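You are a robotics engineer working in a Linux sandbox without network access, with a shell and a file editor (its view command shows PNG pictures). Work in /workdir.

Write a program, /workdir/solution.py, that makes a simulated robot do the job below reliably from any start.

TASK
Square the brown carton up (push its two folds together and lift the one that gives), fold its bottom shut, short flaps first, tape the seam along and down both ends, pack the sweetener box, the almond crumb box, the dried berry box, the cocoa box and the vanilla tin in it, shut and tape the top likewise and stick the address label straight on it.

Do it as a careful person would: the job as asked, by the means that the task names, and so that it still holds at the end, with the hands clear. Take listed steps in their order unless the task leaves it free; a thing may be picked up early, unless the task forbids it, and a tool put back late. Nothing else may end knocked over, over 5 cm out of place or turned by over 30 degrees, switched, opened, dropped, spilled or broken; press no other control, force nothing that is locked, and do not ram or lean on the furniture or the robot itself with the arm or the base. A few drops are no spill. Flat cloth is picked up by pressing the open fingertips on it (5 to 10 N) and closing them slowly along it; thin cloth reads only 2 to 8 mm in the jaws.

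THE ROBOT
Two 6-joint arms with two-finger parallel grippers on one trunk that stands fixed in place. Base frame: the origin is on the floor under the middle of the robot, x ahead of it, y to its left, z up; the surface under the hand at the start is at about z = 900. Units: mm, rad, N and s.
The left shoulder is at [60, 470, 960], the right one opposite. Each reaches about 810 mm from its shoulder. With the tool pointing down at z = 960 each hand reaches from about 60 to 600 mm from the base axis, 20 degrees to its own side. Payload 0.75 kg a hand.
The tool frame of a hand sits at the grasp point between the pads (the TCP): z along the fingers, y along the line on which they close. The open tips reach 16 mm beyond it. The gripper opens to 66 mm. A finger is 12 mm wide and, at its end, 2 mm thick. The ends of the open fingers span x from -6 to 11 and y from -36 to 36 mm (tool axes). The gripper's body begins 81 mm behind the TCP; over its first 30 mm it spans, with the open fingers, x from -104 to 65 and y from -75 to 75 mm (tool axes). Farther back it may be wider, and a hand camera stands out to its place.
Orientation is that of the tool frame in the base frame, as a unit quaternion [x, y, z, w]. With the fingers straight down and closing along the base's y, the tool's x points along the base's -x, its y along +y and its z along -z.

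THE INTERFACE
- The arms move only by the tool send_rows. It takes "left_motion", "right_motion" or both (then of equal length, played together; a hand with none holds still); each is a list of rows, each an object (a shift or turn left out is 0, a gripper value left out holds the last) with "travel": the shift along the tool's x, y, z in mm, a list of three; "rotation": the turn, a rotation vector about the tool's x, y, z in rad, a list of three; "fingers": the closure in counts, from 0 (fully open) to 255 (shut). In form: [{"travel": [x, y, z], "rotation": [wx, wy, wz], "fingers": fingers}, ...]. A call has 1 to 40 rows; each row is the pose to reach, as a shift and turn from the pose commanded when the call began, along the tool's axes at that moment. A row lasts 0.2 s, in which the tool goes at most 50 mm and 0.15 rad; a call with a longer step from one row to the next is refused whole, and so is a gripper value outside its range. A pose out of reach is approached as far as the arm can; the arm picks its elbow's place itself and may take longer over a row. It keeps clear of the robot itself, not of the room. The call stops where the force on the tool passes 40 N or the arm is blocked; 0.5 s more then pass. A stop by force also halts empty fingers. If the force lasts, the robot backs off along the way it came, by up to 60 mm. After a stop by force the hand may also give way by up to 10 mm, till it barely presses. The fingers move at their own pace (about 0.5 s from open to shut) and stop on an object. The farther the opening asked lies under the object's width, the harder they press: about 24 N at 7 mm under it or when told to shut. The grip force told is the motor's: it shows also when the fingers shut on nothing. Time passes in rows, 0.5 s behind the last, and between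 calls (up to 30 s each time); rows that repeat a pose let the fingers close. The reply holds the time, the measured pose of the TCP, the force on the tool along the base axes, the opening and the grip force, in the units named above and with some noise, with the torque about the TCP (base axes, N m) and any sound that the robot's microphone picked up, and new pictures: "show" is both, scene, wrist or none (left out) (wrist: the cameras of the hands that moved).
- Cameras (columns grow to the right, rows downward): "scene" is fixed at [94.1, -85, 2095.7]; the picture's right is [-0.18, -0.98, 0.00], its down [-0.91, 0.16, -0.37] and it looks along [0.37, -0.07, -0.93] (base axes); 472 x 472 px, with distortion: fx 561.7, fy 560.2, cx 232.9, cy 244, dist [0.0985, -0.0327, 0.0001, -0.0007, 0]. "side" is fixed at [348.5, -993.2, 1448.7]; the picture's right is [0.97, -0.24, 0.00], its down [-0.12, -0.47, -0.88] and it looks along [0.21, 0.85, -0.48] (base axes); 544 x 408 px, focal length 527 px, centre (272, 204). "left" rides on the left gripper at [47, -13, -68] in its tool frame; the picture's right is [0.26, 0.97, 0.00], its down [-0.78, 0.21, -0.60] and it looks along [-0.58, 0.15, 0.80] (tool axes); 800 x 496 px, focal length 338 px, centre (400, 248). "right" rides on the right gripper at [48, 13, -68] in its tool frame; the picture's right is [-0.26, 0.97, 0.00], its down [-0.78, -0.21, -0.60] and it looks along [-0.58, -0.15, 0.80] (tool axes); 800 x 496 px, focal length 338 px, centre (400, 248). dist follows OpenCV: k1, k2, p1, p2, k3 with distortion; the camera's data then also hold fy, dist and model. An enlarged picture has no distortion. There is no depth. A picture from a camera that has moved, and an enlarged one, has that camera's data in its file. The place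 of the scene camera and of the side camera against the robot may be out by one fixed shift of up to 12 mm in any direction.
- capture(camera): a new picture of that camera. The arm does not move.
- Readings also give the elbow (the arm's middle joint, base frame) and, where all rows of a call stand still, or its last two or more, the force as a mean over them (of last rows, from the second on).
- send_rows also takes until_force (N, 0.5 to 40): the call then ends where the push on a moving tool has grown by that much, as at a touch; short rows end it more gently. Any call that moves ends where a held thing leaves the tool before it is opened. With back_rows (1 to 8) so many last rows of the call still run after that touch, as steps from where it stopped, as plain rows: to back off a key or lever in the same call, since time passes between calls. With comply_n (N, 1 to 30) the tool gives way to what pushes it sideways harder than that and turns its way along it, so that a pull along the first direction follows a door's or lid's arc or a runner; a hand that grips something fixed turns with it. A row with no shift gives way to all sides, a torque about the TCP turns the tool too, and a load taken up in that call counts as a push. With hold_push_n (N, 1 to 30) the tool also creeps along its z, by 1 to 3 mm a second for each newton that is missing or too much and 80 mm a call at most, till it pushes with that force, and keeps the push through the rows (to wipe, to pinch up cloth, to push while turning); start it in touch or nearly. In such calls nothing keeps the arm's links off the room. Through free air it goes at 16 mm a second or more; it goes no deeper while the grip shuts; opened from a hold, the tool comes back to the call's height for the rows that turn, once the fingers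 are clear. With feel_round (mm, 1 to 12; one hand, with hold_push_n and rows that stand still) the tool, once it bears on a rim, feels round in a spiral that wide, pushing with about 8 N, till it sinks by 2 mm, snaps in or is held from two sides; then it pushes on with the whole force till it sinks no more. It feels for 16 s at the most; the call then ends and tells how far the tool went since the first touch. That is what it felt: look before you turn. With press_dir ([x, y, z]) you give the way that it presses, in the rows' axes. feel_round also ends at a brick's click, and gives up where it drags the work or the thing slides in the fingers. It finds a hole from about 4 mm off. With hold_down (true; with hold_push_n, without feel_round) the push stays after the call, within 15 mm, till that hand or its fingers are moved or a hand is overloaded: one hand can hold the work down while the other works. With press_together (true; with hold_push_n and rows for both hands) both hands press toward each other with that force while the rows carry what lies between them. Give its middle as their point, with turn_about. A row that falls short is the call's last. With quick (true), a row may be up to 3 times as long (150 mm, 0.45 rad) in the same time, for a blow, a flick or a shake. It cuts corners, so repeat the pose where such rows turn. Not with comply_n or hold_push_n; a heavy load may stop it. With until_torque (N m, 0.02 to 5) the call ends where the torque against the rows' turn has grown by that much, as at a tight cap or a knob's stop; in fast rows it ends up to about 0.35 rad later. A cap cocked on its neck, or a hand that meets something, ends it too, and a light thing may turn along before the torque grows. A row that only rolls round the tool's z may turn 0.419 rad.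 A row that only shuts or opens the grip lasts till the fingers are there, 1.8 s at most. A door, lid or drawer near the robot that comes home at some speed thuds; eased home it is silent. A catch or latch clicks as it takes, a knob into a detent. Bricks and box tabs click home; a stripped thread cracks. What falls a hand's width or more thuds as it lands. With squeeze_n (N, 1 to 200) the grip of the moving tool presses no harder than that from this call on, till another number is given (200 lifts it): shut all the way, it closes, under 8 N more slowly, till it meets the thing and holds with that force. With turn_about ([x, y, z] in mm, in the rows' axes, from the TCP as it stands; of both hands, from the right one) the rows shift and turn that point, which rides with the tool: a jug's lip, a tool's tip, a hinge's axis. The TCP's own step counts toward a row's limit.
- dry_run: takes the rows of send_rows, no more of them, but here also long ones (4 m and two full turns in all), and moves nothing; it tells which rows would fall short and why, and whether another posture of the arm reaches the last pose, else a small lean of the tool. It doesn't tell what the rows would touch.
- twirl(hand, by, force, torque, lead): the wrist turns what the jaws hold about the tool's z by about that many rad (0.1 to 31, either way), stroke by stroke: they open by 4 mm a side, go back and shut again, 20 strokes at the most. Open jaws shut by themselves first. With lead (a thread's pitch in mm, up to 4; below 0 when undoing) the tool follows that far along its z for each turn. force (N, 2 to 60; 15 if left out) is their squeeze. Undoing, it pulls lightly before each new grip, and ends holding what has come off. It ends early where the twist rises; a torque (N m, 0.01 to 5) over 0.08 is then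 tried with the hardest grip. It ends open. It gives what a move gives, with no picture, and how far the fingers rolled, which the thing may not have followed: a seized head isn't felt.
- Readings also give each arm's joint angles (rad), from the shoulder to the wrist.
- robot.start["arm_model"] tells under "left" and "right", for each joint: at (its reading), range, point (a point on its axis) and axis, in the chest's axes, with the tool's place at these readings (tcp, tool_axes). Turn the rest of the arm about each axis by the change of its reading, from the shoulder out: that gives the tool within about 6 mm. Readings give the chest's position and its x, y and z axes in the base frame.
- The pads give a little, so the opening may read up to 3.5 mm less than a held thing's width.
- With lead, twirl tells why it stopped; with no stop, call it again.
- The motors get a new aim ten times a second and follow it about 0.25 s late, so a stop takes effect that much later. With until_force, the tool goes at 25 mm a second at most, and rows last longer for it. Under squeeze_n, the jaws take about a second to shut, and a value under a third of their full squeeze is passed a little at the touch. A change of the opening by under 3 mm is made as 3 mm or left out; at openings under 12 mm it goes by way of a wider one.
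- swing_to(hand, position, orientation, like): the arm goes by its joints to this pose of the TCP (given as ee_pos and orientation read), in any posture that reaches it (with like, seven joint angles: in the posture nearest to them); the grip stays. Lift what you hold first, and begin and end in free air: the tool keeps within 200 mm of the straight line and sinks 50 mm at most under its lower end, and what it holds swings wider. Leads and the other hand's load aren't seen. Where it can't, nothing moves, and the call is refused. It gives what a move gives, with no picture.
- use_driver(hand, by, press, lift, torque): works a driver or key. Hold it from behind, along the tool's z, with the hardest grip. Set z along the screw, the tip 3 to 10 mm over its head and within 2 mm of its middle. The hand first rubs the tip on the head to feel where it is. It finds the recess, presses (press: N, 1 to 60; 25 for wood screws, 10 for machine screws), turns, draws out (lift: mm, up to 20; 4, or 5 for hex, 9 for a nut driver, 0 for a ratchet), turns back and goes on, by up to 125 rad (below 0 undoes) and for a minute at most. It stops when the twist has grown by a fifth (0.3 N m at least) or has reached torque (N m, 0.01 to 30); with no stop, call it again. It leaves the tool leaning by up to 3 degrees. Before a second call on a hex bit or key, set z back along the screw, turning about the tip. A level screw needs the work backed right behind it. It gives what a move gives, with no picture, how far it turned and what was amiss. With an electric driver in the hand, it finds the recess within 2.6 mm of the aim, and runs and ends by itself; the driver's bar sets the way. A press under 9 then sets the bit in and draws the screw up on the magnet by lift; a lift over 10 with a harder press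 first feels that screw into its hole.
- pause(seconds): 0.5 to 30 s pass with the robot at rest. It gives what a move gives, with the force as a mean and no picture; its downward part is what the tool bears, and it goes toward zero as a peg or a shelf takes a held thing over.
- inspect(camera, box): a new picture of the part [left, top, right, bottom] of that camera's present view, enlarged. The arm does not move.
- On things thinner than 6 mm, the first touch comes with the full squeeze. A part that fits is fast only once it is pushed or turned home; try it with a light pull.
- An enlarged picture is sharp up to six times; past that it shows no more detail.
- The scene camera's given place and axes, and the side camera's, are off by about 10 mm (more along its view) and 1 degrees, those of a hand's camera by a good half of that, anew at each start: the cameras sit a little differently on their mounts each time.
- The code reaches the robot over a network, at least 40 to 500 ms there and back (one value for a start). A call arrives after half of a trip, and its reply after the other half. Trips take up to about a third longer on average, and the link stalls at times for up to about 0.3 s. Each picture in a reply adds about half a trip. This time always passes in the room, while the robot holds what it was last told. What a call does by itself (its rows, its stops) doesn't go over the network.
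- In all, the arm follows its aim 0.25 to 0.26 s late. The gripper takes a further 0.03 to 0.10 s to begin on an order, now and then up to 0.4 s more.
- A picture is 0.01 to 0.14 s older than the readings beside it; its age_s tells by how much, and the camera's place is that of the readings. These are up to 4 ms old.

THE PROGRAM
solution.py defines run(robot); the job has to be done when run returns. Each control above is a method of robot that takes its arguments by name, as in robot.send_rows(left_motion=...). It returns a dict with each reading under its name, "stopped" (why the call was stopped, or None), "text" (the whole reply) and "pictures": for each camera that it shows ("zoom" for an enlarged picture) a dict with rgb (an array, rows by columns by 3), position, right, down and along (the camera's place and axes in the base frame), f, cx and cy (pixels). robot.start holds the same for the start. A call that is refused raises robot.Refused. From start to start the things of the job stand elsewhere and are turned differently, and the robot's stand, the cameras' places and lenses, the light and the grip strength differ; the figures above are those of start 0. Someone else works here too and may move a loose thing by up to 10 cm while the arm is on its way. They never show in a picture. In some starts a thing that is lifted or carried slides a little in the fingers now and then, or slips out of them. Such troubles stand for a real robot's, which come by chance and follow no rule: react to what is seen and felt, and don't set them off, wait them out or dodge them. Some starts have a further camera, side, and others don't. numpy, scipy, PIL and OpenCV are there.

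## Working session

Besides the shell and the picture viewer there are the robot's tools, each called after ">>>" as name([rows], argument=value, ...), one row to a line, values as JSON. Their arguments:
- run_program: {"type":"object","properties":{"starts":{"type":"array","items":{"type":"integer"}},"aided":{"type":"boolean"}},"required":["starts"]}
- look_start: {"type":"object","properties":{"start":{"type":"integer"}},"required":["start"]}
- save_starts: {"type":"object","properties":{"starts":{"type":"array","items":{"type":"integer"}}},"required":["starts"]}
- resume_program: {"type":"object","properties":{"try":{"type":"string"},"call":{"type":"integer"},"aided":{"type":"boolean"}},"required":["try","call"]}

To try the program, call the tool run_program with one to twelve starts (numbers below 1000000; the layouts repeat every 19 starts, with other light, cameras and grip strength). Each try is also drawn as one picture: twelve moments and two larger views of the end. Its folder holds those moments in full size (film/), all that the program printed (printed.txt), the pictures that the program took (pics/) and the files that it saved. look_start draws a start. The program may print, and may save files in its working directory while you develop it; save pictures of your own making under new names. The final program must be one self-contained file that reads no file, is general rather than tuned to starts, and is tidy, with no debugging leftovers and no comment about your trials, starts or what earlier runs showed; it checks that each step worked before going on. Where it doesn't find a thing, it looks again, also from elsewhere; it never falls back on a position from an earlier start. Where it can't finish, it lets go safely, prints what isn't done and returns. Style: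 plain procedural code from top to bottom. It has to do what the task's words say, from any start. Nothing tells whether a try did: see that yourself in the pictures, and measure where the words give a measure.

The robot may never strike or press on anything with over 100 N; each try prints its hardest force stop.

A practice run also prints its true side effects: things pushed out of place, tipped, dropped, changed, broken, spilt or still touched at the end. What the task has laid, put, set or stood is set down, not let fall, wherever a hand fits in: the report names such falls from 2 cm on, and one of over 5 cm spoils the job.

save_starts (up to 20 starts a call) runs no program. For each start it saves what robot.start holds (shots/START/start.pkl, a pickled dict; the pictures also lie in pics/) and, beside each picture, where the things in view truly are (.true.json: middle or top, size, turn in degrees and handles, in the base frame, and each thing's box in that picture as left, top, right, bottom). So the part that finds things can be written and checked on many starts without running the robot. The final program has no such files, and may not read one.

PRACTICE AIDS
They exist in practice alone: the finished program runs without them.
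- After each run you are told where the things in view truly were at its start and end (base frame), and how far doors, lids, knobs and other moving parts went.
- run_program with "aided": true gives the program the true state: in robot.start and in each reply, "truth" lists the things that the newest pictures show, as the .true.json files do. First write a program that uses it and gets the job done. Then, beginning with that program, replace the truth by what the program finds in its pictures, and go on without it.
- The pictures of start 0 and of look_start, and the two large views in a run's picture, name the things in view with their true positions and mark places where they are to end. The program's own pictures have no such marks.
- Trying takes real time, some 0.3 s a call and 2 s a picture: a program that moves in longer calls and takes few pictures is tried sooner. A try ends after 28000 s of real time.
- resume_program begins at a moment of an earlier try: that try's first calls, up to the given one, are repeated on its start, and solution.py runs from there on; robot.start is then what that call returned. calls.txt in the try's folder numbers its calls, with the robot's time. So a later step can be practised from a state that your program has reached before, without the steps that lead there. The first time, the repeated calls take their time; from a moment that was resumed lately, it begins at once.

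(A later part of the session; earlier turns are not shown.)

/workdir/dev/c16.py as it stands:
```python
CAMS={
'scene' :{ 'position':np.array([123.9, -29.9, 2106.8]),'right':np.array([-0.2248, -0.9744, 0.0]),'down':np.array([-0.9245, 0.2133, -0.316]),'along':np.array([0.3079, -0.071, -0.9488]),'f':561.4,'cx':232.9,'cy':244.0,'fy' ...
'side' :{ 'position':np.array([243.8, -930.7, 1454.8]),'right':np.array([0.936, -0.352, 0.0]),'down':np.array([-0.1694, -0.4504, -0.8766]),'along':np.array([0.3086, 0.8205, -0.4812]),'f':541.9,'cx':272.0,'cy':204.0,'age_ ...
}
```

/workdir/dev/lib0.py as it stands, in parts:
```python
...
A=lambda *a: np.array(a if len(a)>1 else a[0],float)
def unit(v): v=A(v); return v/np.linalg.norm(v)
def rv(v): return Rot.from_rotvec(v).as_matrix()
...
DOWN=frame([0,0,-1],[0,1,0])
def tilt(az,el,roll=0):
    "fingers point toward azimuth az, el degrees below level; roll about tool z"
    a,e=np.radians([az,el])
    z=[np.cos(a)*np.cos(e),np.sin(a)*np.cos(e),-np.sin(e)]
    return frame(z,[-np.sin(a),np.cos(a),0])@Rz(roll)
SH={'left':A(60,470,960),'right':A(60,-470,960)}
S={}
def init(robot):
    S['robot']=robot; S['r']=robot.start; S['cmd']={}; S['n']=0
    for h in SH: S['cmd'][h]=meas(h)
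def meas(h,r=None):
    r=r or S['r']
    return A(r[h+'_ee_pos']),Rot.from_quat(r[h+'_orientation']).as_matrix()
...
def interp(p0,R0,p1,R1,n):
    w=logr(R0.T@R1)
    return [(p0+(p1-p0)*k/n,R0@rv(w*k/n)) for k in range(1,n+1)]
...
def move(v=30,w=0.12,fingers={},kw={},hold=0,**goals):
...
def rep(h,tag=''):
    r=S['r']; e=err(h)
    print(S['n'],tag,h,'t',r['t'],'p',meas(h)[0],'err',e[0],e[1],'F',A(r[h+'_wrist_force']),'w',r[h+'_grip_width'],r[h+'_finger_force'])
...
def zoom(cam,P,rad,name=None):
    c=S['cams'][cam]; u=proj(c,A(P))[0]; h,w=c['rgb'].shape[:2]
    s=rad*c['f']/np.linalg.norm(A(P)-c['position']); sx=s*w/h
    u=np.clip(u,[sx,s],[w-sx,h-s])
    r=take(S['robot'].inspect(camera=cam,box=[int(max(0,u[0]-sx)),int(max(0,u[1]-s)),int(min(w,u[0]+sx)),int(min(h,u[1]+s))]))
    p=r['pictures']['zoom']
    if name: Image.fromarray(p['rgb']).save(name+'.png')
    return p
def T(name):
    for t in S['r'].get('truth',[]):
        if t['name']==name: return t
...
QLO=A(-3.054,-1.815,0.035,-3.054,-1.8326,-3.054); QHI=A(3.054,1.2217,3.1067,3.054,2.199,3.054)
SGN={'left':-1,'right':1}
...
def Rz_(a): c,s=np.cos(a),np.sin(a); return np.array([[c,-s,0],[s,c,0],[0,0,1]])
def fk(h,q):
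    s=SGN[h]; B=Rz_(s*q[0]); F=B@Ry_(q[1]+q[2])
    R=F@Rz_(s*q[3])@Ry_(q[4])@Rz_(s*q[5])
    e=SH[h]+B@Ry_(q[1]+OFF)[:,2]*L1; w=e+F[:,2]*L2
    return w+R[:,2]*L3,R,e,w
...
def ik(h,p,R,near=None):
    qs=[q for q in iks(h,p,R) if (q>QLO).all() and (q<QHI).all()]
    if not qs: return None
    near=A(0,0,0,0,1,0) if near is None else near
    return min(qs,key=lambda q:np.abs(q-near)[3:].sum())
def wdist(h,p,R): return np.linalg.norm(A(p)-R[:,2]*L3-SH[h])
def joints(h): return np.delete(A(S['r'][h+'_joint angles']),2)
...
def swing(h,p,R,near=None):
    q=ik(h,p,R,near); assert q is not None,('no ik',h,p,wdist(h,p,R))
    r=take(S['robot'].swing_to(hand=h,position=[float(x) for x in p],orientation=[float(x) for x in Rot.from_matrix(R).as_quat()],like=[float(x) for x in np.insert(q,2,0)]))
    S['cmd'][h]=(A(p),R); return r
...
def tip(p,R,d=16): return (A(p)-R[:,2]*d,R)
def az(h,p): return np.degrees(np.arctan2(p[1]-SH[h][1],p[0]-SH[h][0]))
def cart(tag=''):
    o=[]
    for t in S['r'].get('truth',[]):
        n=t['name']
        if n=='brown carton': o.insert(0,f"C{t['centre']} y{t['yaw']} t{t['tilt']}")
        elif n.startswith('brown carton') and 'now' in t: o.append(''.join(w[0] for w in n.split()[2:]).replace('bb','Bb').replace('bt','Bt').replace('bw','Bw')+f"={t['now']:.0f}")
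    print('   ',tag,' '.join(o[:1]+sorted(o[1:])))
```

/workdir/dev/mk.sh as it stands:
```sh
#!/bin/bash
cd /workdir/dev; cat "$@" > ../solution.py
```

>>> resume_program(try="006_start16", call=17, aided=true)

```text
start 16: the program ran to its end; ended at 52 s after 14 calls; force stops 0; side effects: none; picture: runs/007_start16/film.png
truly, at the start (base frame, mm): brown carton middle [475.0, -195.0, 902.0], turned -90.0 degrees; sweetener box middle [560.0, 120.0, 932.0], turned -90.0 degrees; brown carton inside top [432.0, -195.0, 976.0], turned -90.0 degrees; almond crumb box middle [560.0, 40.0, 932.0], turned -90.0 degrees; dried berry box middle [385.0, 175.0, 931.0], turned -90.0 degrees; cocoa box middle [385.0, 265.0, 931.0], turned -90.0 degrees; vanilla tin middle [400.0, 80.0, 934.0], turned -90.0 degrees; address label middle [521.0, 250.0, 989.0], turned -90.0 degrees; brown carton left bottom flap middle [393.0, -162.0, 908.0], turned to 0.0 degrees (shut 90.0, open 0.0); brown carton front bottom flap middle [389.0, -195.0, 902.0], turned to 0.0 degrees (shut 90.0, open 0.0); brown carton left wall middle [475.0, -162.0, 908.0], turned to 2.0 degrees (shut 90.0, open 0.0); brown carton back bottom flap middle [389.0, -340.0, 911.0], turned to 0.0 degrees (shut 90.0, open 0.0); brown carton left top flap middle [556.0, -162.0, 908.0], turned to 0.0 degrees (shut 90.0, open 0.0); brown carton right bottom flap middle [393.0, -373.0, 904.0], turned to -0.0 degrees (shut 90.0, open 0.0); brown carton front top flap middle [560.0, -195.0, 902.0], turned to 0.0 degrees (shut 90.0, open 0.0); brown carton back wall middle [475.0, -340.0, 911.0], turned to 178.0 degrees (shut 90.0, open 0.0)
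truly, at the end (base frame, mm): brown carton middle [492.0, -181.0, 902.0], turned -91.0 degrees; sweetener box middle [560.0, 120.0, 932.0], turned -90.0 degrees; brown carton inside top [450.0, -180.0, 976.0], turned -91.0 degrees; almond crumb box middle [560.0, 40.0, 932.0], turned -90.0 degrees; dried berry box middle [385.0, 175.0, 931.0], turned -90.0 degrees; cocoa box middle [385.0, 265.0, 931.0], turned -90.0 degrees; vanilla tin middle [400.0, 80.0, 934.0], turned -90.0 degrees; address label middle [521.0, 250.0, 989.0], turned -90.0 degrees; brown carton left wall middle [493.0, -149.0, 908.0], turned to 2.0 degrees (shut 90.0, open 0.0); brown carton left bottom flap middle [412.0, -147.0, 908.0], turned to 0.1 degrees (shut 90.0, open 0.0); brown carton front bottom flap middle [407.0, -180.0, 902.0], turned to 0.2 degrees (shut 90.0, open 0.0); brown carton left top flap middle [574.0, -150.0, 908.0], turned to 0.1 degrees (shut 90.0, open 0.0); brown carton back wall middle [490.0, -326.0, 911.0], turned to 178.0 degrees (shut 90.0, open 0.0); brown carton right wall middle [489.0, -359.0, 904.0], turned to 2.0 degrees (shut 90.0, open 0.0); brown carton front top flap middle [577.0, -183.0, 902.0], turned to 0.2 degrees (shut 90.0, open 0.0); brown carton right top flap middle [571.0, -360.0, 904.0], turned to -0.1 degrees (shut 90.0, open 0.0)
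truly, parts that move: brown carton left bottom flap turns from 90 (shut) to 0 (open) degrees: 0 at the start, 0 to 0.1 on the way, 0.1 at the end; brown carton front bottom flap turns from 90 (shut) to 0 (open) degrees: 0 at the start, 0 to 0.2 on the way, 0.2 at the end; brown carton left wall turns from 90 (shut) to 0 (open) degrees: 2 at the start, 2 to 2 on the way, 2 at the end; brown carton back bottom flap turns from 90 (shut) to 0 (open) degrees: 0 at the start, 0 to 0 on the way, 0 at the end; brown carton left top flap turns from 90 (shut) to 0 (open) degrees: 0 at the start, 0 to 0.1 on the way, 0.1 at the end; brown carton right bottom flap turns from 90 (shut) to 0 (open) degrees: -0 at the start, -0 to -0 on the way, -0 at the end; brown carton front top flap turns from 90 (shut) to 0 (open) degrees: 0 at the start, 0 to 0.2 on the way, 0.2 at the end; brown carton back wall turns from 90 (shut) to 0 (open) degrees: 178 at the start, 178 to 178 on the way, 178 at the end
] err [ 3.5  5.5 -2. ] [ 0.3  0.1 -0. ] F [-10.5  16.4   9.1] w 0.0 23.0
1  right t 29.8 p [ 474.  -457.9  915.7] err [  0.1 -11.7  -1. ] [-0.2 -0.  -1. ] F [-3.1 -5.6  8.3] w 0.0 22.9
     C[475.0, -195.0, 902.0] y-90.0 t0 Bw=178 fbf=0 lbf=0 lw=2 rbf=-0 rtf=-0 rw=2
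2  left t 31.1 p [456.7 -74.  914.7] err [ 3.6  5.3 -2. ] [ 0.3  0.1 -0. ] F [-10.7  14.7   8.4] w 0.0 22.7
2  right t 31.1 p [ 474.  -457.7  915.7] err [  0.1 -15.5  -1. ] [-0.5 -0.  -1.5] F [-2.7 -6.2  8.5] w 0.0 22.9
     C[475.0, -195.0, 902.0] y-90.0 t0 Bw=178 lbf=0 ltf=0 lw=2 rbf=-0 rtf=-0 rw=2
3 5 right t 32.4 p [ 471.  -449.2  916.8] err [-2.9 -9.6 -7.5] [-0.5  0.9 -0.8] F [-8.2 -4.9 -1.3] w 0.0 22.3
     C[474.0, -193.0, 902.0] y-90.0 t0 Bw=178 fbf=0 lbf=0 lw=2 rbf=-0 rtf=-0 rw=2
4 10 right t 34.0 p [ 469.5 -449.   921.4] err [ -4.4 -11.  -15.5] [-0.6  1.8 -1. ] F [-1.  -4.7 -5.1] w 0.0 22.6
     C[474.0, -193.0, 903.0] y-91.0 t1 Bw=178 fbf=0 lbf=0 lw=2 rbf=-0 rtf=-0 rw=2
6 15 right t 36.4 p [ 468.9 -448.7  932.3] err [ -5.  -13.4 -16.9] [-0.6  2.2 -1.3] F [ 0.8 -6.3 -5.9] w 0.0 23.0
     C[474.0, -193.0, 906.0] y-91.0 t3 Bw=178 fbf=0 lbf=0 lw=2 rbf=-0 rtf=-0 rw=2
7 20 right t 38.0 p [ 470.6 -447.4  944.1] err [ -3.3 -15.9 -17.2] [-0.7  2.1 -1.6] F [ 0.7 -6.7 -5.5] w 0.0 22.5
     C[474.0, -193.0, 910.0] y-90.0 t4 Bw=178 fbf=0 lbf=0 lw=2 rbf=-0 rtf=-0 rw=2
8 30 right t 40.1 p [ 473.6 -443.6  968.1] err [ -0.3 -22.8 -16.1] [-1.2  1.8 -2.3] F [ 0.4 -8.2 -4.7] w 0.0 23.0
     C[475.0, -193.0, 917.0] y-90.0 t8 Bw=178 fbf=0 lbf=0 lw=2 rbf=-0 rtf=-0 rw=2
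9 45 right t 42.7 p [ 476.5 -435.3 1001.8] err [  2.6 -37.6 -12.4] [-2.   1.4 -4. ] F [  1.2 -13.   -2.1] w 0.0 22.2
     C[476.0, -191.0, 927.0] y-89.0 t14 Bw=178 fbf=0 lbf=0 ltf=0 lw=2 rbf=-0 rtf=-0 rw=2
11 60 right t 45.9 p [ 481.2 -424.3 1032.8] err [  7.3 -56.6  -4.5] [-3.  -0.  -5.7] F [ -5.5 -20.5   1.9] w 0.0 22.6
     C[478.0, -188.0, 936.0] y-89.0 t19 Bw=178 fbf=0 lbf=0 ltf=0 lw=2 rbf=-0 rtf=-0 rw=2
  STOP 12 stopped in row 8 (right hand): the arm was blocked (hand on something outside); the commanded pose is now the measured one
12 75 right t 48.8 p [ 486.1 -402.4 1053.3] err [ 12.2 -69.7   1.5] [-3.6 -0.7 -7.1] F [-3.4  1.  -1.5] w 0.0 22.9
     C[493.0, -174.0, 935.0] y-91.0 t19 Bw=178 fbf=0 lbf=0 ltf=0 lw=2 rbf=-0 rtf=-0 rw=2
13 90 right t 51.4 p [ 489.9 -367.6 1055.6] err [ 16.  -72.4  -1.1] [-3.6 -0.6 -7.1] F [-11.2  -4.   -4.9] w 0.0 22.7
     C[492.0, -181.0, 902.0] y-91.0 t0 Bw=178 fbf=0 ftf=0 lbf=0 ltf=0 lw=2 rtf=-0 rw=2
```

```bash
cd /workdir/dev && cat > e5.py <<'E'
def run(robot):
    init(robot); S['cams']=CAMS
    pl,RL=meas('left'); pr,RR=meas('right')
    move(left=(pl+A(-20,30,80),RL),right=(pr+A(0,0,7),RR),v=15)
    move(right=(pr+A(0,68,7),RR),v=10); cart()
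    C=A(T('brown carton')['centre']) if T('brown carton') else None
    t=T('brown carton right wall'); print(t); 
    yr=t['centre'][1]-72.5; yl=yr+355; x=t['centre'][0]
    RL=tilt(-70,55,90); RR=tilt(90,62,-90)
    print(ik('left',*tip([x,yl+10,905],RL)),ik('right',*tip([x,yr-10,905],RR)))
    move(left=tip([x,yl+12,990],RL),right=[(pr+A(0,55,80),DOWN),tip([x,yr-12,990],RR)],v=30); rep('left');rep('right')
    move(left=tip([x,yl+12,925],RL),right=tip([x,yr-12,920],RR),v=20)
    z0={}
    for h in SH:
        for k in range(9):
            z=meas(h)[0][2]; move(**{h:(S['cmd'][h][0]-A(0,0,5),None)},v=2.5)
            if z-meas(h)[0][2]<1: break
        rep(h,'table'); z0[h]=meas(h)[0][2]
    def lift(h,z):
        for k in range(12):
            d=z-meas(h)[0][2]
            if d<0.4: break
            move(**{h:(S['cmd'][h][0]+A(0,0,max(d,1.5)),None)},v=5)
        rep(h,'lift')
    lift('left',z0['left']+0.8); lift('right',z0['right']+6)
    move(left=(S['cmd']['left'][0]+A(0,-12,0),None),right=(S['cmd']['right'][0]+A(0,12,0),None),v=4); rep('left');rep('right'); cart()
    zoom('scene',[x,yl,905],35,'l0'); zoom('scene',[x,yr,905],35,'r0')
    for k in range(5):
        move(left=(S['cmd']['left'][0]+A(0,-2,0),None),right=(S['cmd']['right'][0]+A(0,10,3),None),v=4); rep('right'); cart()
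    rep('left')
    for k in range(4):
        move(right=(S['cmd']['right'][0]+A(0,3,12),None),v=4); rep('right'); cart()
    zoom('scene',[x,yl,905],35,'l1'); zoom('scene',[475,-230,950],230,'a90')
E
./mk.sh lib0.py c16.py e5.py
```

```text
(no output)
```

>>> resume_program(try="006_start16", call=17, aided=true)

```text
start 16: the program ran to its end; ended at 97 s after 45 calls; force stops 0; side effects: none; picture: runs/008_start16/film.png
truly, at the start (base frame, mm): brown carton middle [475.0, -195.0, 902.0], turned -90.0 degrees; sweetener box middle [560.0, 120.0, 932.0], turned -90.0 degrees; brown carton inside top [432.0, -195.0, 976.0], turned -90.0 degrees; almond crumb box middle [560.0, 40.0, 932.0], turned -90.0 degrees; dried berry box middle [385.0, 175.0, 931.0], turned -90.0 degrees; cocoa box middle [385.0, 265.0, 931.0], turned -90.0 degrees; vanilla tin middle [400.0, 80.0, 934.0], turned -90.0 degrees; address label middle [521.0, 250.0, 989.0], turned -90.0 degrees; brown carton left bottom flap middle [393.0, -162.0, 908.0], turned to 0.0 degrees (shut 90.0, open 0.0); brown carton front bottom flap middle [389.0, -195.0, 902.0], turned to 0.0 degrees (shut 90.0, open 0.0); brown carton left wall middle [475.0, -162.0, 908.0], turned to 2.0 degrees (shut 90.0, open 0.0); brown carton back bottom flap middle [389.0, -340.0, 911.0], turned to 0.0 degrees (shut 90.0, open 0.0); brown carton left top flap middle [556.0, -162.0, 908.0], turned to 0.0 degrees (shut 90.0, open 0.0); brown carton right bottom flap middle [393.0, -373.0, 904.0], turned to -0.0 degrees (shut 90.0, open 0.0); brown carton front top flap middle [560.0, -195.0, 902.0], turned to 0.0 degrees (shut 90.0, open 0.0); brown carton back wall middle [475.0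, -340.0, 911.0], turned to 178.0 degrees (shut 90.0, open 0.0)
truly, at the end (base frame, mm): brown carton middle [475.0, -140.0, 902.0], turned -90.0 degrees; sweetener box middle [560.0, 120.0, 932.0], turned -90.0 degrees; brown carton inside top [432.0, -139.0, 976.0], turned -90.0 degrees; almond crumb box middle [560.0, 40.0, 932.0], turned -90.0 degrees; dried berry box middle [385.0, 175.0, 931.0], turned -90.0 degrees; cocoa box middle [385.0, 265.0, 931.0], turned -90.0 degrees; vanilla tin middle [400.0, 81.0, 934.0], turned -90.0 degrees; address label middle [521.0, 250.0, 989.0], turned -90.0 degrees; brown carton left wall middle [475.0, -107.0, 908.0], turned to 2.0 degrees (shut 90.0, open 0.0); brown carton left bottom flap middle [394.0, -106.0, 908.0], turned to 0.0 degrees (shut 90.0, open 0.0); brown carton left top flap middle [556.0, -108.0, 908.0], turned to 0.0 degrees (shut 90.0, open 0.0); brown carton front bottom flap middle [389.0, -139.0, 902.0], turned to 0.0 degrees (shut 90.0, open 0.0); brown carton front top flap middle [560.0, -140.0, 902.0], turned to 0.0 degrees (shut 90.0, open 0.0); brown carton right wall middle [473.0, -317.0, 904.0], turned to 2.0 degrees (shut 90.0, open 0.0); brown carton back wall middle [474.0, -285.0, 911.0], turned to 178.0 degrees (shut 90.0, open 0.0); brown carton right top flap middle [554.0, -318.0, 904.0], turned to -0.0 degrees (shut 90.0, open 0.0)
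truly, parts that move: brown carton left bottom flap turns from 90 (shut) to 0 (open) degrees: 0 at the start, 0 to 0 on the way, 0 at the end; brown carton front bottom flap turns from 90 (shut) to 0 (open) degrees: 0 at the start, 0 to 0 on the way, 0 at the end; brown carton left wall turns from 90 (shut) to 0 (open) degrees: 2 at the start, 2 to 2 on the way, 2 at the end; brown carton back bottom flap turns from 90 (shut) to 0 (open) degrees: 0 at the start, 0 to 0 on the way, 0 at the end; brown carton left top flap turns from 90 (shut) to 0 (open) degrees: 0 at the start, 0 to 0 on the way, 0 at the end; brown carton right bottom flap turns from 90 (shut) to 0 (open) degrees: -0 at the start, -0 to -0 on the way, -0 at the end; brown carton front top flap turns from 90 (shut) to 0 (open) degrees: 0 at the start, 0 to 0 on the way, 0 at the end; brown carton back wall turns from 90 (shut) to 0 (open) degrees: 178 at the start, 178 to 178 on the way, 178 at the end
.8] [ -0.8   5.7 -17.8] F [1.9 1.9 4.2] w 0.0 23.0
28 lift left t 73.2 p [469.7 -11.1 936.3] err [-0.2  4.8 25.8] [ 1.8  1.5 -0.2] F [-6.8  6.7 -3.3] w 0.0 22.1
31 lift right t 77.2 p [ 471.  -406.4  987.4] err [-2.   4.6 56.4] [ -0.8   6.5 -16.6] F [-2.   1.3 -3.5] w 0.0 22.0
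32  left t 78.8 p [473.8 -21.8 942. ] err [ 3.9  6.1 31.5] [1.4 1.2 0.1] F [-10.6  11.7  -2.1] w 0.0 22.5
32  right t 78.8 p [ 474.2 -396.7  991.2] err [ 1.2  2.3 60.2] [ -0.9   5.3 -15.4] F [-7.6 -0.6 -2.8] w 0.0 21.9
     C[475.0, -140.0, 902.0] y-90.0 t0 Bw=178 fbf=0 lbf=0 ltf=0 lw=2 rbf=-0 rtf=-0 rw=2
35  right t 82.0 p [ 477.2 -388.   995. ] err [ 4.2  1.  61. ] [ -0.9   4.9 -15.4] F [-9.6 -0.7 -2.4] w 0.0 22.9
     C[475.0, -140.0, 902.0] y-90.0 t0 Bw=178 fbf=0 lbf=0 ltf=0 lw=2 rbf=-0 rtf=-0 rw=2
36  right t 83.6 p [ 480.2 -378.5  997.1] err [ 7.2  0.5 60.1] [ -1.    4.9 -15.4] F [-8.8 -0.5 -2.2] w 0.0 22.6
     C[475.0, -140.0, 902.0] y-90.0 t0 Bw=178 fbf=0 lbf=0 ltf=0 lw=2 rbf=-0 rtf=-0 rw=2
37  right t 85.1 p [ 482.6 -368.2  999.4] err [ 9.6  0.8 59.4] [ -0.9   5.  -15.3] F [-9.3 -0.7 -2.3] w 0.0 22.5
     C[475.0, -140.0, 902.0] y-90.0 t0 Bw=178 fbf=0 lbf=0 ltf=0 lw=2 rbf=-0 rtf=-0 rw=2
38  right t 86.7 p [ 485.4 -358.2 1002.3] err [12.4  0.8 59.3] [ -1.    4.9 -15.4] F [-9.1 -2.  -2. ] w 0.0 22.4
     C[475.0, -140.0, 902.0] y-90.0 t0 Btf=0 Bw=178 fbf=0 lbf=0 ltf=0 lw=2 rtf=-0 rw=2
39  right t 88.3 p [ 489.3 -348.6 1004.5] err [16.3  0.4 58.5] [ -1.    4.8 -15.3] F [-9.  -1.7 -2. ] w 0.0 22.5
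     C[475.0, -140.0, 902.0] y-90.0 t0 Btf=0 Bw=178 fbf=0 lbf=0 ltf=0 lw=2 rtf=-0 rw=2
39  left t 88.3 p [472.6 -31.8 940.7] err [ 2.7  6.1 30.2] [1.4 1.1 0.2] F [-10.7  12.8  -1.5] w 0.0 22.4
40  right t 90.0 p [ 491.2 -346.4 1016. ] err [18.2 -0.4 58. ] [ -1.    4.9 -15.4] F [-9.5 -1.2 -3.7] w 0.0 23.2
     C[475.0, -140.0, 902.0] y-90.0 t0 Btf=0 Bw=178 fbf=0 lbf=0 ltf=0 lw=2 rtf=-0 rw=2
41  right t 91.7 p [ 492.7 -342.7 1028.6] err [19.7  0.3 58.6] [ -1.    5.  -15.4] F [-8.8 -1.9 -3.7] w 0.0 22.4
     C[475.0, -140.0, 902.0] y-90.0 t0 Bw=178 fbf=0 ftf=0 lbf=0 ltf=0 lw=2 rtf=-0 rw=2
42  right t 93.5 p [ 495.  -341.5 1041.2] err [22.  -1.5 59.2] [ -1.    4.9 -15.4] F [-10.2  -2.1  -3.7] w 0.0 22.8
     C[475.0, -140.0, 902.0] y-90.0 t0 Bw=178 fbf=0 ftf=0 lbf=0 ltf=0 lw=2 rtf=-0 rw=2
43  right t 95.2 p [ 496.4 -338.4 1052.9] err [23.4 -1.4 58.9] [ -1.    4.9 -15.5] F [-10.9  -2.   -4.6] w 0.0 23.0
     C[475.0, -140.0, 902.0] y-90.0 t0 Bw=178 fbf=0 ftf=0 lbf=0 ltf=0 lw=2 rtf=-0 rw=2
```

```bash
cd /workdir/dev && head -c 1800 ../runs/008_start16/printed.txt | cut -c1-220; cat > e6.py <<'E'
def run(robot):
    init(robot); S['cams']=robot.start['pictures']
    rng=np.random.default_rng(int(abs(robot.start['left_ee_pos'][0])*10))
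    log=[]
    def okpath(h,p,R):
        q=S['q'][h]
        for pp,RR in interp(*S['cmd'][h],p,R,20):
            qn=ik(h,pp,RR,q)
            if qn is None or np.abs(qn-q).max()>0.25 or wdist(h,pp,RR)>598 or (qn<QLO+.1).any() or (qn>QHI-.1).any(): return None
            q=qn
        return q
    S['q']={}
    for h,s in SGN.items():
        swing(h,A(380,-s*330,1150),tilt(s*20,70)); S['q'][h]=ik(h,*S['cmd'][h])
    for i in range(70):
        g={}
        for h,s in SGN.items():
            while 1:
                if i%5==0:
                    p=A(rng.uniform(280,560),-s*rng.uniform(100 ,560 if s>0 else 400),rng.uniform(1100,1230)); R=tilt(az(h,p)+rng.uniform(-25,25),rng.uniform(35,95),rng.uniform(-90,90))
                else:
                    sc=rng.choice([2,6,20]); p=S['cmd'][h][0]+rng.normal(size=3)*sc; R=S['cmd'][h][1]@rv(rng.normal(size=3)*sc/400)
                q=okpath(h,p,R)
                if q is not None and p[2]>1090: break
            g[h]=(p,R); S['q'][h]=q
        r=move(v=40,**g)
        if r['stopped'] or 'short' in r['text']: print(i,r['text']); break
        log.append({h:(S['q'][h],joints(h),meas(h),A(r[h+'_wrist_force']),g[h]) for h in SH})
    pickle.dump(log,open('log.pkl','wb'))
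E
./mk.sh lib0.py e6.py
```

```text
     C[475.0, -141.0, 902.0] y-90.0 t0 Bbf=0 Bw=178 fbf=0 lbf=0 lw=2 rbf=-0 rtf=-0 rw=2
{'name': 'brown carton right wall', 'centre': [473.0, -319.0, 904.0], 'moves': 'turns', 'axis': [-1.0, 0.01, 0.0], 'pivot': [474.0, -246.0, 903.0], 'now': 2.0, 'shut_open': [90.0, 0.0]}
[ 0.8  0.7  1.1  0.3  0.8 -2.2] [-0.1  0.3  1.7  0.5  1.2  2.8]
4  left t 42.7 p [469.7 -13.8 986.2] err [ -0.2   2.1 -16.9] [1.3 1.3 0.1] F [-8.2  8.1 -1.6] w 0.0 22.5
4  right t 42.7 p [ 470.5 -406.8  997.2] err [-2.5  4.2 -6.9] [ -0.    5.9 -16.7] F [-7.6  2.8 -0.7] w 0.0 22.1
14 table left t 56.2 p [472.  -13.7 934. ] err [ 2.1  2.2 40.9] [0.5 0.5 0.1] F [ 4.7 -4.5  8.1] w 0.0 22.4
18 table right t 61.5 p [ 473.5 -407.7  980.9] err [ 0.5  3.3 66.8] [ -0.8   5.7 -17.8] F [1.9 1.9 4.2] w 0.0 23.0
28 lift left t 73.2 p [469.7 -11.1 936.3] err [-0.2  4.8 25.8] [ 1.8  1.5 -0.2] F [-6.8  6.7 -3.3] w 0.0 22.1
31 lift right t 77.2 p [ 471.  -406.4  987.4] err [-2.   4.6 56.4] [ -0.8   6.5 -16.6] F [-2.   1.3 -3.5] w 0.0 22.0
32  left t 78.8 p [473.8 -21.8 942. ] err [ 3.9  6.1 31.5] [1.4 1.2 0.1] F [-10.6  11.7  -2.1] w 0.0 22.5
32  right t 78.8 p [ 474.2 -396.7  991.2] err [ 1.2  2.3 60.2] [ -0.9   5.3 -15.4] F [-7.6 -0.6 -2.8] w 0.0 21.9
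     C[475.0, -140.0, 902.0] y-90.0 t0 Bw=178 fbf=0 lbf=0 ltf=0 lw=2 rbf=-0 rtf=-0 rw=2
35  right t 82.0 p [ 477.2 -388.   995. ] err [ 4.2  1.  61. ] [ -0.9   4.9 -15.4] F [-9.6 -0.7 -2.4] w 0.0 22.9
     C[475.0, -140.0, 902.0] y-90.0 t0 Bw=178 fbf=0 lbf=0 ltf=0 lw=2 rbf=-0 rtf=-0 rw=2
36  right t 83.6 p [ 480.2 -378.5  997.1] err [ 7.2  0.5 60.1] [ -1.    4.9 -15.4] F [-8.8 -0.5 -2.2] w 0.0 22.6
     C[475.0, -140.0, 902.0] y-90.0 t0 Bw=178 fbf=0 lbf=0 ltf=0 lw=2 rbf=-0 rtf=-0 rw=2
37  right t 85.1 p [ 482.6 -368.2  999.4] err [ 9.6  0.8 59.4] [ -0.9   5.  -15.3] F [
```

>>> run_program(starts=[16,25])

```text
start 16: the program ran to its end; ended at 116 s after 72 calls; force stops 0; side effects: none; picture: runs/009_start16/film.png
truly, at the start (base frame, mm): brown carton middle [475.0, -195.0, 902.0], turned -90.0 degrees; sweetener box middle [560.0, 120.0, 932.0], turned -90.0 degrees; brown carton inside top [432.0, -195.0, 976.0], turned -90.0 degrees; almond crumb box middle [560.0, 40.0, 932.0], turned -90.0 degrees; dried berry box middle [385.0, 175.0, 931.0], turned -90.0 degrees; cocoa box middle [385.0, 265.0, 931.0], turned -90.0 degrees; vanilla tin middle [400.0, 80.0, 934.0], turned -90.0 degrees; address label middle [521.0, 250.0, 989.0], turned -90.0 degrees; brown carton left bottom flap middle [393.0, -162.0, 908.0], turned to 0.0 degrees (shut 90.0, open 0.0); brown carton front bottom flap middle [389.0, -195.0, 902.0], turned to 0.0 degrees (shut 90.0, open 0.0); brown carton left wall middle [475.0, -162.0, 908.0], turned to 2.0 degrees (shut 90.0, open 0.0); brown carton back bottom flap middle [389.0, -340.0, 911.0], turned to 0.0 degrees (shut 90.0, open 0.0); brown carton left top flap middle [556.0, -162.0, 908.0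], turned to 0.0 degrees (shut 90.0, open 0.0); brown carton right bottom flap middle [393.0, -373.0, 904.0], turned to -0.0 degrees (shut 90.0, open 0.0); brown carton front top flap middle [560.0, -195.0, 902.0], turned to 0.0 degrees (shut 90.0, open 0.0); brown carton back wall middle [475.0, -340.0, 911.0], turned to 178.0 degrees (shut 90.0, open 0.0)
truly, at the end (base frame, mm): sweetener box middle [560.0, 120.0, 932.0], turned -90.0 degrees; brown carton inside top [432.0, -195.0, 976.0], turned -90.0 degrees; almond crumb box middle [560.0, 40.0, 932.0], turned -90.0 degrees; dried berry box middle [385.0, 175.0, 931.0], turned -90.0 degrees; cocoa box middle [385.0, 265.0, 931.0], turned -90.0 degrees; vanilla tin middle [400.0, 80.0, 934.0], turned -90.0 degrees; address label middle [521.0, 250.0, 989.0], turned -90.0 degrees; brown carton back wall middle [475.0, -340.0, 911.0], turned to 178.0 degrees (shut 90.0, open 0.0); brown carton right wall middle [475.0, -373.0, 904.0], turned to 2.0 degrees (shut 90.0, open 0.0); pastry board middle [470.0, 165.0, 907.0], turned -90.0 degrees; brown carton right top flap middle [556.0, -373.0, 904.0], turned to -0.0 degrees (shut 90.0, open 0.0); brown carton back top flap middle [560.0, -340.0, 911.0], turned to 0.0 degrees (shut 90.0, open 0.0); brown carton right bottom flap middle [393.0, -373.0, 904.0], turned to -0.0 degrees (shut 90.0, open 0.0); brown carton back bottom flap middle [389.0, -340.0, 911.0], turned to 0.0 degrees (shut 90.0, open 0.0); red tape gun middle [470.0, -550.0, 929.0], turned 0.0 degrees; label feeder middle [547.0, 250.0, 951.0], turned -90.0 degrees
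truly, parts that move: brown carton left bottom flap turns from 90 (shut) to 0 (open) degrees: 0 at the start, 0 to 0 on the way, 0 at the end; brown carton front bottom flap turns from 90 (shut) to 0 (open) degrees: 0 at the start, 0 to 0 on the way, 0 at the end; brown carton left wall turns from 90 (shut) to 0 (open) degrees: 2 at the start, 2 to 2 on the way, 2 at the end; brown carton back bottom flap turns from 90 (shut) to 0 (open) degrees: 0 at the start, 0 to 0 on the way, 0 at the end; brown carton left top flap turns from 90 (shut) to 0 (open) degrees: 0 at the start, 0 to 0 on the way, 0 at the end; brown carton right bottom flap turns from 90 (shut) to 0 (open) degrees: -0 at the start, -0 to -0 on the way, -0 at the end; brown carton front top flap turns from 90 (shut) to 0 (open) degrees: 0 at the start, 0 to 0 on the way, 0 at the end; brown carton back wall turns from 90 (shut) to 0 (open) degrees: 178 at the start, 178 to 178 on the way, 178 at the end

start 25: the program ran to its end; ended at 118 s after 72 calls; force stops 0; side effects: none; picture: runs/009_start25/film.png
truly, at the start (base frame, mm): brown carton middle [412.0, -75.0, 902.0], turned -95.0 degrees; sweetener box middle [560.0, 220.0, 932.0], turned -90.0 degrees; brown carton inside top [370.0, -71.0, 976.0], turned -95.0 degrees; almond crumb box middle [560.0, 140.0, 932.0], turned -90.0 degrees; dried berry box middle [385.0, 275.0, 931.0], turned -90.0 degrees; cocoa box middle [385.0, 365.0, 931.0], turned -90.0 degrees; vanilla tin middle [400.0, 180.0, 934.0], turned -90.0 degrees; address label middle [521.0, 350.0, 989.0], turned -90.0 degrees; brown carton left bottom flap middle [334.0, -35.0, 908.0], turned to 0.0 degrees (shut 90.0, open 0.0); brown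 carton front bottom flap middle [328.0, -68.0, 902.0], turned to 0.0 degrees (shut 90.0, open 0.0); brown carton left wall middle [415.0, -43.0, 908.0], turned to 2.0 degrees (shut 90.0, open 0.0); brown carton back bottom flap middle [315.0, -212.0, 911.0], turned to 0.0 degrees (shut 90.0, open 0.0); brown carton right bottom flap middle [316.0, -245.0, 904.0], turned to -0.0 degrees (shut 90.0, open 0.0); brown carton back wall middle [400.0, -219.0, 911.0], turned to 178.0 degrees (shut 90.0, open 0.0); brown carton left top flap middle [496.0, -50.0, 908.0], turned to 0.0 degrees (shut 90.0, open 0.0); brown carton right wall middle [397.0, -252.0, 904.0], turned to 2.0 degrees (shut 90.0, open 0.0)
truly, at the end (base frame, mm): sweetener box middle [560.0, 220.0, 932.0], turned -90.0 degrees; brown carton inside top [370.0, -71.0, 976.0], turned -95.0 degrees; almond crumb box middle [560.0, 140.0, 932.0], turned -90.0 degrees; dried berry box middle [385.0, 275.0, 931.0], turned -90.0 degrees; cocoa box middle [385.0, 365.0, 931.0], turned -90.0 degrees; vanilla tin middle [400.0, 180.0, 934.0], turned -90.0 degrees; address label middle [521.0, 350.0, 989.0], turned -90.0 degrees; label feeder middle [547.0, 350.0, 951.0], turned -90.0 degrees; pastry board middle [470.0, 265.0, 907.0], turned -90.0 degrees; red tape gun middle [467.0, -423.0, 929.0], turned 0.0 degrees; brown carton right top flap middle [478.0, -259.0, 904.0], turned to -0.0 degrees (shut 90.0, open 0.0); brown carton back top flap middle [484.0, -227.0, 911.0], turned to 0.0 degrees (shut 90.0, open 0.0); leaflet middle [745.0, -285.0, 1033.0], turned -90.0 degrees; brown carton right wall middle [397.0, -252.0, 904.0], turned to 2.0 degrees (shut 90.0, open 0.0); brown carton back wall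 middle [400.0, -219.0, 911.0], turned to 178.0 degrees (shut 90.0, open 0.0); brown carton right bottom flap middle [316.0, -245.0, 904.0], turned to -0.0 degrees (shut 90.0, open 0.0)
truly, parts that move: brown carton left bottom flap turns from 90 (shut) to 0 (open) degrees: 0 at the start, 0 to 0 on the way, 0 at the end; brown carton front bottom flap turns from 90 (shut) to 0 (open) degrees: 0 at the start, 0 to 0 on the way, 0 at the end; brown carton left wall turns from 90 (shut) to 0 (open) degrees: 2 at the start, 2 to 2 on the way, 2 at the end; brown carton back bottom flap turns from 90 (shut) to 0 (open) degrees: 0 at the start, 0 to 0 on the way, 0 at the end; brown carton right bottom flap turns from 90 (shut) to 0 (open) degrees: -0 at the start, -0 to -0 on the way, -0 at the end; brown carton back wall turns from 90 (shut) to 0 (open) degrees: 178 at the start, 178 to 178 on the way, 178 at the end; brown carton left top flap turns from 90 (shut) to 0 (open) degrees: 0 at the start, 0 to 0 on the way, 0 at the end; brown carton right wall turns from 90 (shut) to 0 (open) degrees: 2 at the start, 2 to 2 on the way, 2 at the end
```

```bash
cd /workdir/dev; cat > fit_sag.py <<'E'
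exec(open('/workdir/dev/lib0.py').read())
np.set_printoptions(precision=4)
for run in ['009_start16','009_start25']:
    log=pickle.load(open(f'/workdir/runs/{run}/log.pkl','rb'))
    for h in SH:
        qc=A([l[h][0] for l in log]); qm=A([l[h][1] for l in log])
        e=qm-qc
        # gravity levers
        G=[]
        for q in qc:
            p,R,el,w=fk(h,q); u=A(np.cos(q[0]*SGN[h]),np.sin(q[0]*SGN[h]),0)
            F=unit(w-el); ax5=R@Rz_(-SGN[h]*q[5])[:,1]; tz=np.cross(R[:,2],[0,0,-1])
            G.append([(el-SH[h])@u/300,(w-el)@u/300,R[:,2]@u,tz@F*SGN[h],tz@ax5])
        G=A(G)
        print(run,h)
        for j in range(6):
            d=np.diff(qm[:,j],prepend=qm[0,j]); m=np.abs(d)>0.004
            cols={0:[],1:[0,1,2],2:[1,2],3:[3],4:[4],5:[]}[j]
            X=np.column_stack([np.sign(d),np.ones(len(d))]+[G[:,c] for c in cols]+([np.sign(d)*(G[:,0]*.5+G[:,1]*.4+G[:,2]*.1)] if j==1 else [np.sign(d)*(G[:,1]*.7+G[:,2]*.3)] if j==2 else []))
            k=np.linalg.lstsq(X[m],e[m,j],rcond=None)[0]
            print('  j',j,k,'res %.4f'%np.std((X@k-e[:,j])[m]),'raw %.4f'%e[m,j].std(),m.sum())
E
python3 fit_sag.py
```

```text
009_start16 left
  j 0 [-0.0046  0.0001] res 0.0030 raw 0.0054 42
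  j 1 [-0.0054 -0.0343  0.0296  0.0372  0.0163 -0.0083] res 0.0053 raw 0.0114 49
  j 2 [-0.0023 -0.0353  0.0515 -0.0097 -0.0067] res 0.0096 raw 0.0117 55
  j 3 [-0.0021 -0.0001  0.0111] res 0.0042 raw 0.0054 50
  j 4 [-0.0028 -0.0002  0.0087] res 0.0059 raw 0.0068 60
  j 5 [-0.0048 -0.0011] res 0.0047 raw 0.0067 59
009_start16 right
  j 0 [-0.0056  0.0007] res 0.0033 raw 0.0065 41
  j 1 [-0.0101  0.0158  0.0042 -0.0029  0.0037  0.0011] res 0.0063 raw 0.0111 48
  j 2 [-0.008  -0.0292  0.0421 -0.0004 -0.0011] res 0.0079 raw 0.0117 60
  j 3 [-0.003  -0.0007  0.017 ] res 0.0031 raw 0.0055 53
  j 4 [-0.0026 -0.0003  0.0034] res 0.0046 raw 0.0053 62
  j 5 [-0.0071 -0.0008] res 0.0039 raw 0.0081 46
009_start25 left
  j 0 [-0.0042 -0.0001] res 0.0035 raw 0.0054 45
  j 1 [-0.0083  0.0295  0.0119 -0.0213  0.0048 -0.001 ] res 0.0054 raw 0.0100 46
  j 2 [-0.0064 -0.0131  0.0274 -0.0082 -0.0026] res 0.0066 raw 0.0109 59
  j 3 [-0.0023  0.0007  0.0203] res 0.0033 raw 0.0053 52
  j 4 [-0.0033 -0.0016  0.0077] res 0.0043 raw 0.0060 62
  j 5 [-0.0051 -0.0018] res 0.0040 raw 0.0064 50
009_start25 right
  j 0 [-0.0047 -0.0006] res 0.0047 raw 0.0066 55
  j 1 [-0.0015 -0.0127  0.0227  0.0248  0.0079 -0.0174] res 0.0044 raw 0.0087 58
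  j 2 [-0.0181 -0.0326  0.0441 -0.0034  0.0115] res 0.0076 raw 0.0118 59
  j 3 [-0.0023  0.001   0.0157] res 0.0049 raw 0.0068 55
  j 4 [-0.0024 -0.0016  0.0056] res 0.0059 raw 0.0066 59
  j 5 [-0.0065 -0.0011] res 0.0060 raw 0.0087 58
```

```bash
cd /workdir/runs; ls -la --time-style=full-iso 009_start16 009_start25 008_start16 | cut -c30-; cat 009_start16/calls.txt | head -8
```

```text
4096 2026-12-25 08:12:07.665102267 +0000 .
4096 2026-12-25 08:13:39.437106138 +0000 ..
0249 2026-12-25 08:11:28.149100601 +0000 a90.png
1206 1970-01-01 00:00:00.000000000 +0000 calls.txt
4096 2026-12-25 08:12:07.657102267 +0000 film
8970 1970-01-01 00:00:00.000000000 +0000 film.png
7348 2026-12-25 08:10:49.605098975 +0000 l0.png
0174 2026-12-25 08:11:25.021100469 +0000 l1.png
4096 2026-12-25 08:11:28.031614922 +0000 pics
3227 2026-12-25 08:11:22.889100379 +0000 printed.txt
2811 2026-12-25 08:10:51.613099060 +0000 r0.png
8946 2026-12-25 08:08:59.766185274 +0000 solution.py



4096 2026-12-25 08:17:07.653114920 +0000 .
4096 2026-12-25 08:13:39.437106138 +0000 ..
1435 1970-01-01 00:00:00.000000000 +0000 calls.txt
4096 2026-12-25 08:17:07.641114920 +0000 film
9792 1970-01-01 00:00:00.000000000 +0000 film.png
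5322 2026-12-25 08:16:51.577114242 +0000 log.pkl
4096 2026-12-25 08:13:37.659005879 +0000 pics
   0 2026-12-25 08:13:37.613491866 +0000 printed.txt
7972 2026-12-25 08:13:36.936320762 +0000 solution.py



4096 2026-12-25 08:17:12.565115127 +0000 .
4096 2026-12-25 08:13:39.437106138 +0000 ..
1435 1970-01-01 00:00:00.000000000 +0000 calls.txt
4096 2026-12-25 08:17:12.553115127 +0000 film
4767 1970-01-01 00:00:00.000000000 +0000 film.png
5322 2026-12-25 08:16:58.213114522 +0000 log.pkl
4096 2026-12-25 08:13:40.015070904 +0000 pics
   0 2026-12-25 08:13:39.977078087 +0000 printed.txt
7972 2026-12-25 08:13:39.441106138 +0000 solution.py
1 2.3 s swing_to
2 4.2 s swing_to
3 6.2 s send_rows
4 7.4 s send_rows
5 8.5 s send_rows
6 9.7 s send_rows
7 11.0 s send_rows
8 13.2 s send_rows
```

```bash
cd /workdir/dev; cat > fit_sag.py <<'E'
exec(open('/workdir/dev/lib0.py').read())
np.set_printoptions(precision=4)
E=[];Gs=[];Ds=[];Id=[]
for ri,run in enumerate(['009_start16','009_start25']):
    log=pickle.load(open(f'/workdir/runs/{run}/log.pkl','rb'))
    for h in SH:
        qc=A([l[h][0] for l in log]); qm=A([l[h][1] for l in log])
        G=[]
        for q in qc:
            p,R,el,w=fk(h,q); u=A(np.cos(q[0]*SGN[h]),np.sin(q[0]*SGN[h]),0)
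            F=unit(w-el); ax5=R@Rz_(-SGN[h]*q[5])[:,1]; tz=np.cross(R[:,2],[0,0,-1])
            G.append([(el-SH[h])@u/300,(w-el)@u/300,R[:,2]@u,tz@F*SGN[h],tz@ax5,np.cross(R[:,0],[0,0,-1])@R[:,2]*SGN[h]])
        E.append(qm-qc);Gs.append(G);Ds.append(np.diff(qm,axis=0,prepend=qm[:1]));Id+= [len(E)]*len(qc)
e=np.vstack(E);G=np.vstack(Gs);D=np.vstack(Ds);Id=A(Id)
import matplotlib; matplotlib.use('Agg'); import matplotlib.pyplot as P
f,ax=P.subplots(2,3,figsize=(13,7))
for j in range(6):
    d=D[:,j]; m=np.abs(d)>0.004
    cols={0:[],1:[0,1,2],2:[1,2],3:[3],4:[4],5:[5]}[j]
    X=np.column_stack([np.sign(d)]+[G[:,c] for c in cols])
    k=np.linalg.lstsq(X[m],e[m,j],rcond=None)[0]
    print('  j',j,k,'res %.4f'%np.std((X@k-e[:,j])[m]))
    ax.flat[j].scatter(np.arcsinh(d/0.01),e[:,j]-X[:,1:]@k[1:],c=Id,s=8)
P.tight_layout();P.savefig('/workdir/pics/a.png',dpi=80)
E
python3 fit_sag.py; pip list 2>/dev/null | wc -l; pip list 2>/dev/null | head -50 | tr '\n' ';' | tr -s ' '
```

```text
0Traceback (most recent call last):
  File "/workdir/dev/fit_sag.py", line 15, in <module>
    import matplotlib; matplotlib.use('Agg'); import matplotlib.pyplot as P
    ^^^^^^^^^^^^^^^^^
ModuleNotFoundError: No module named 'matplotlib'
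```

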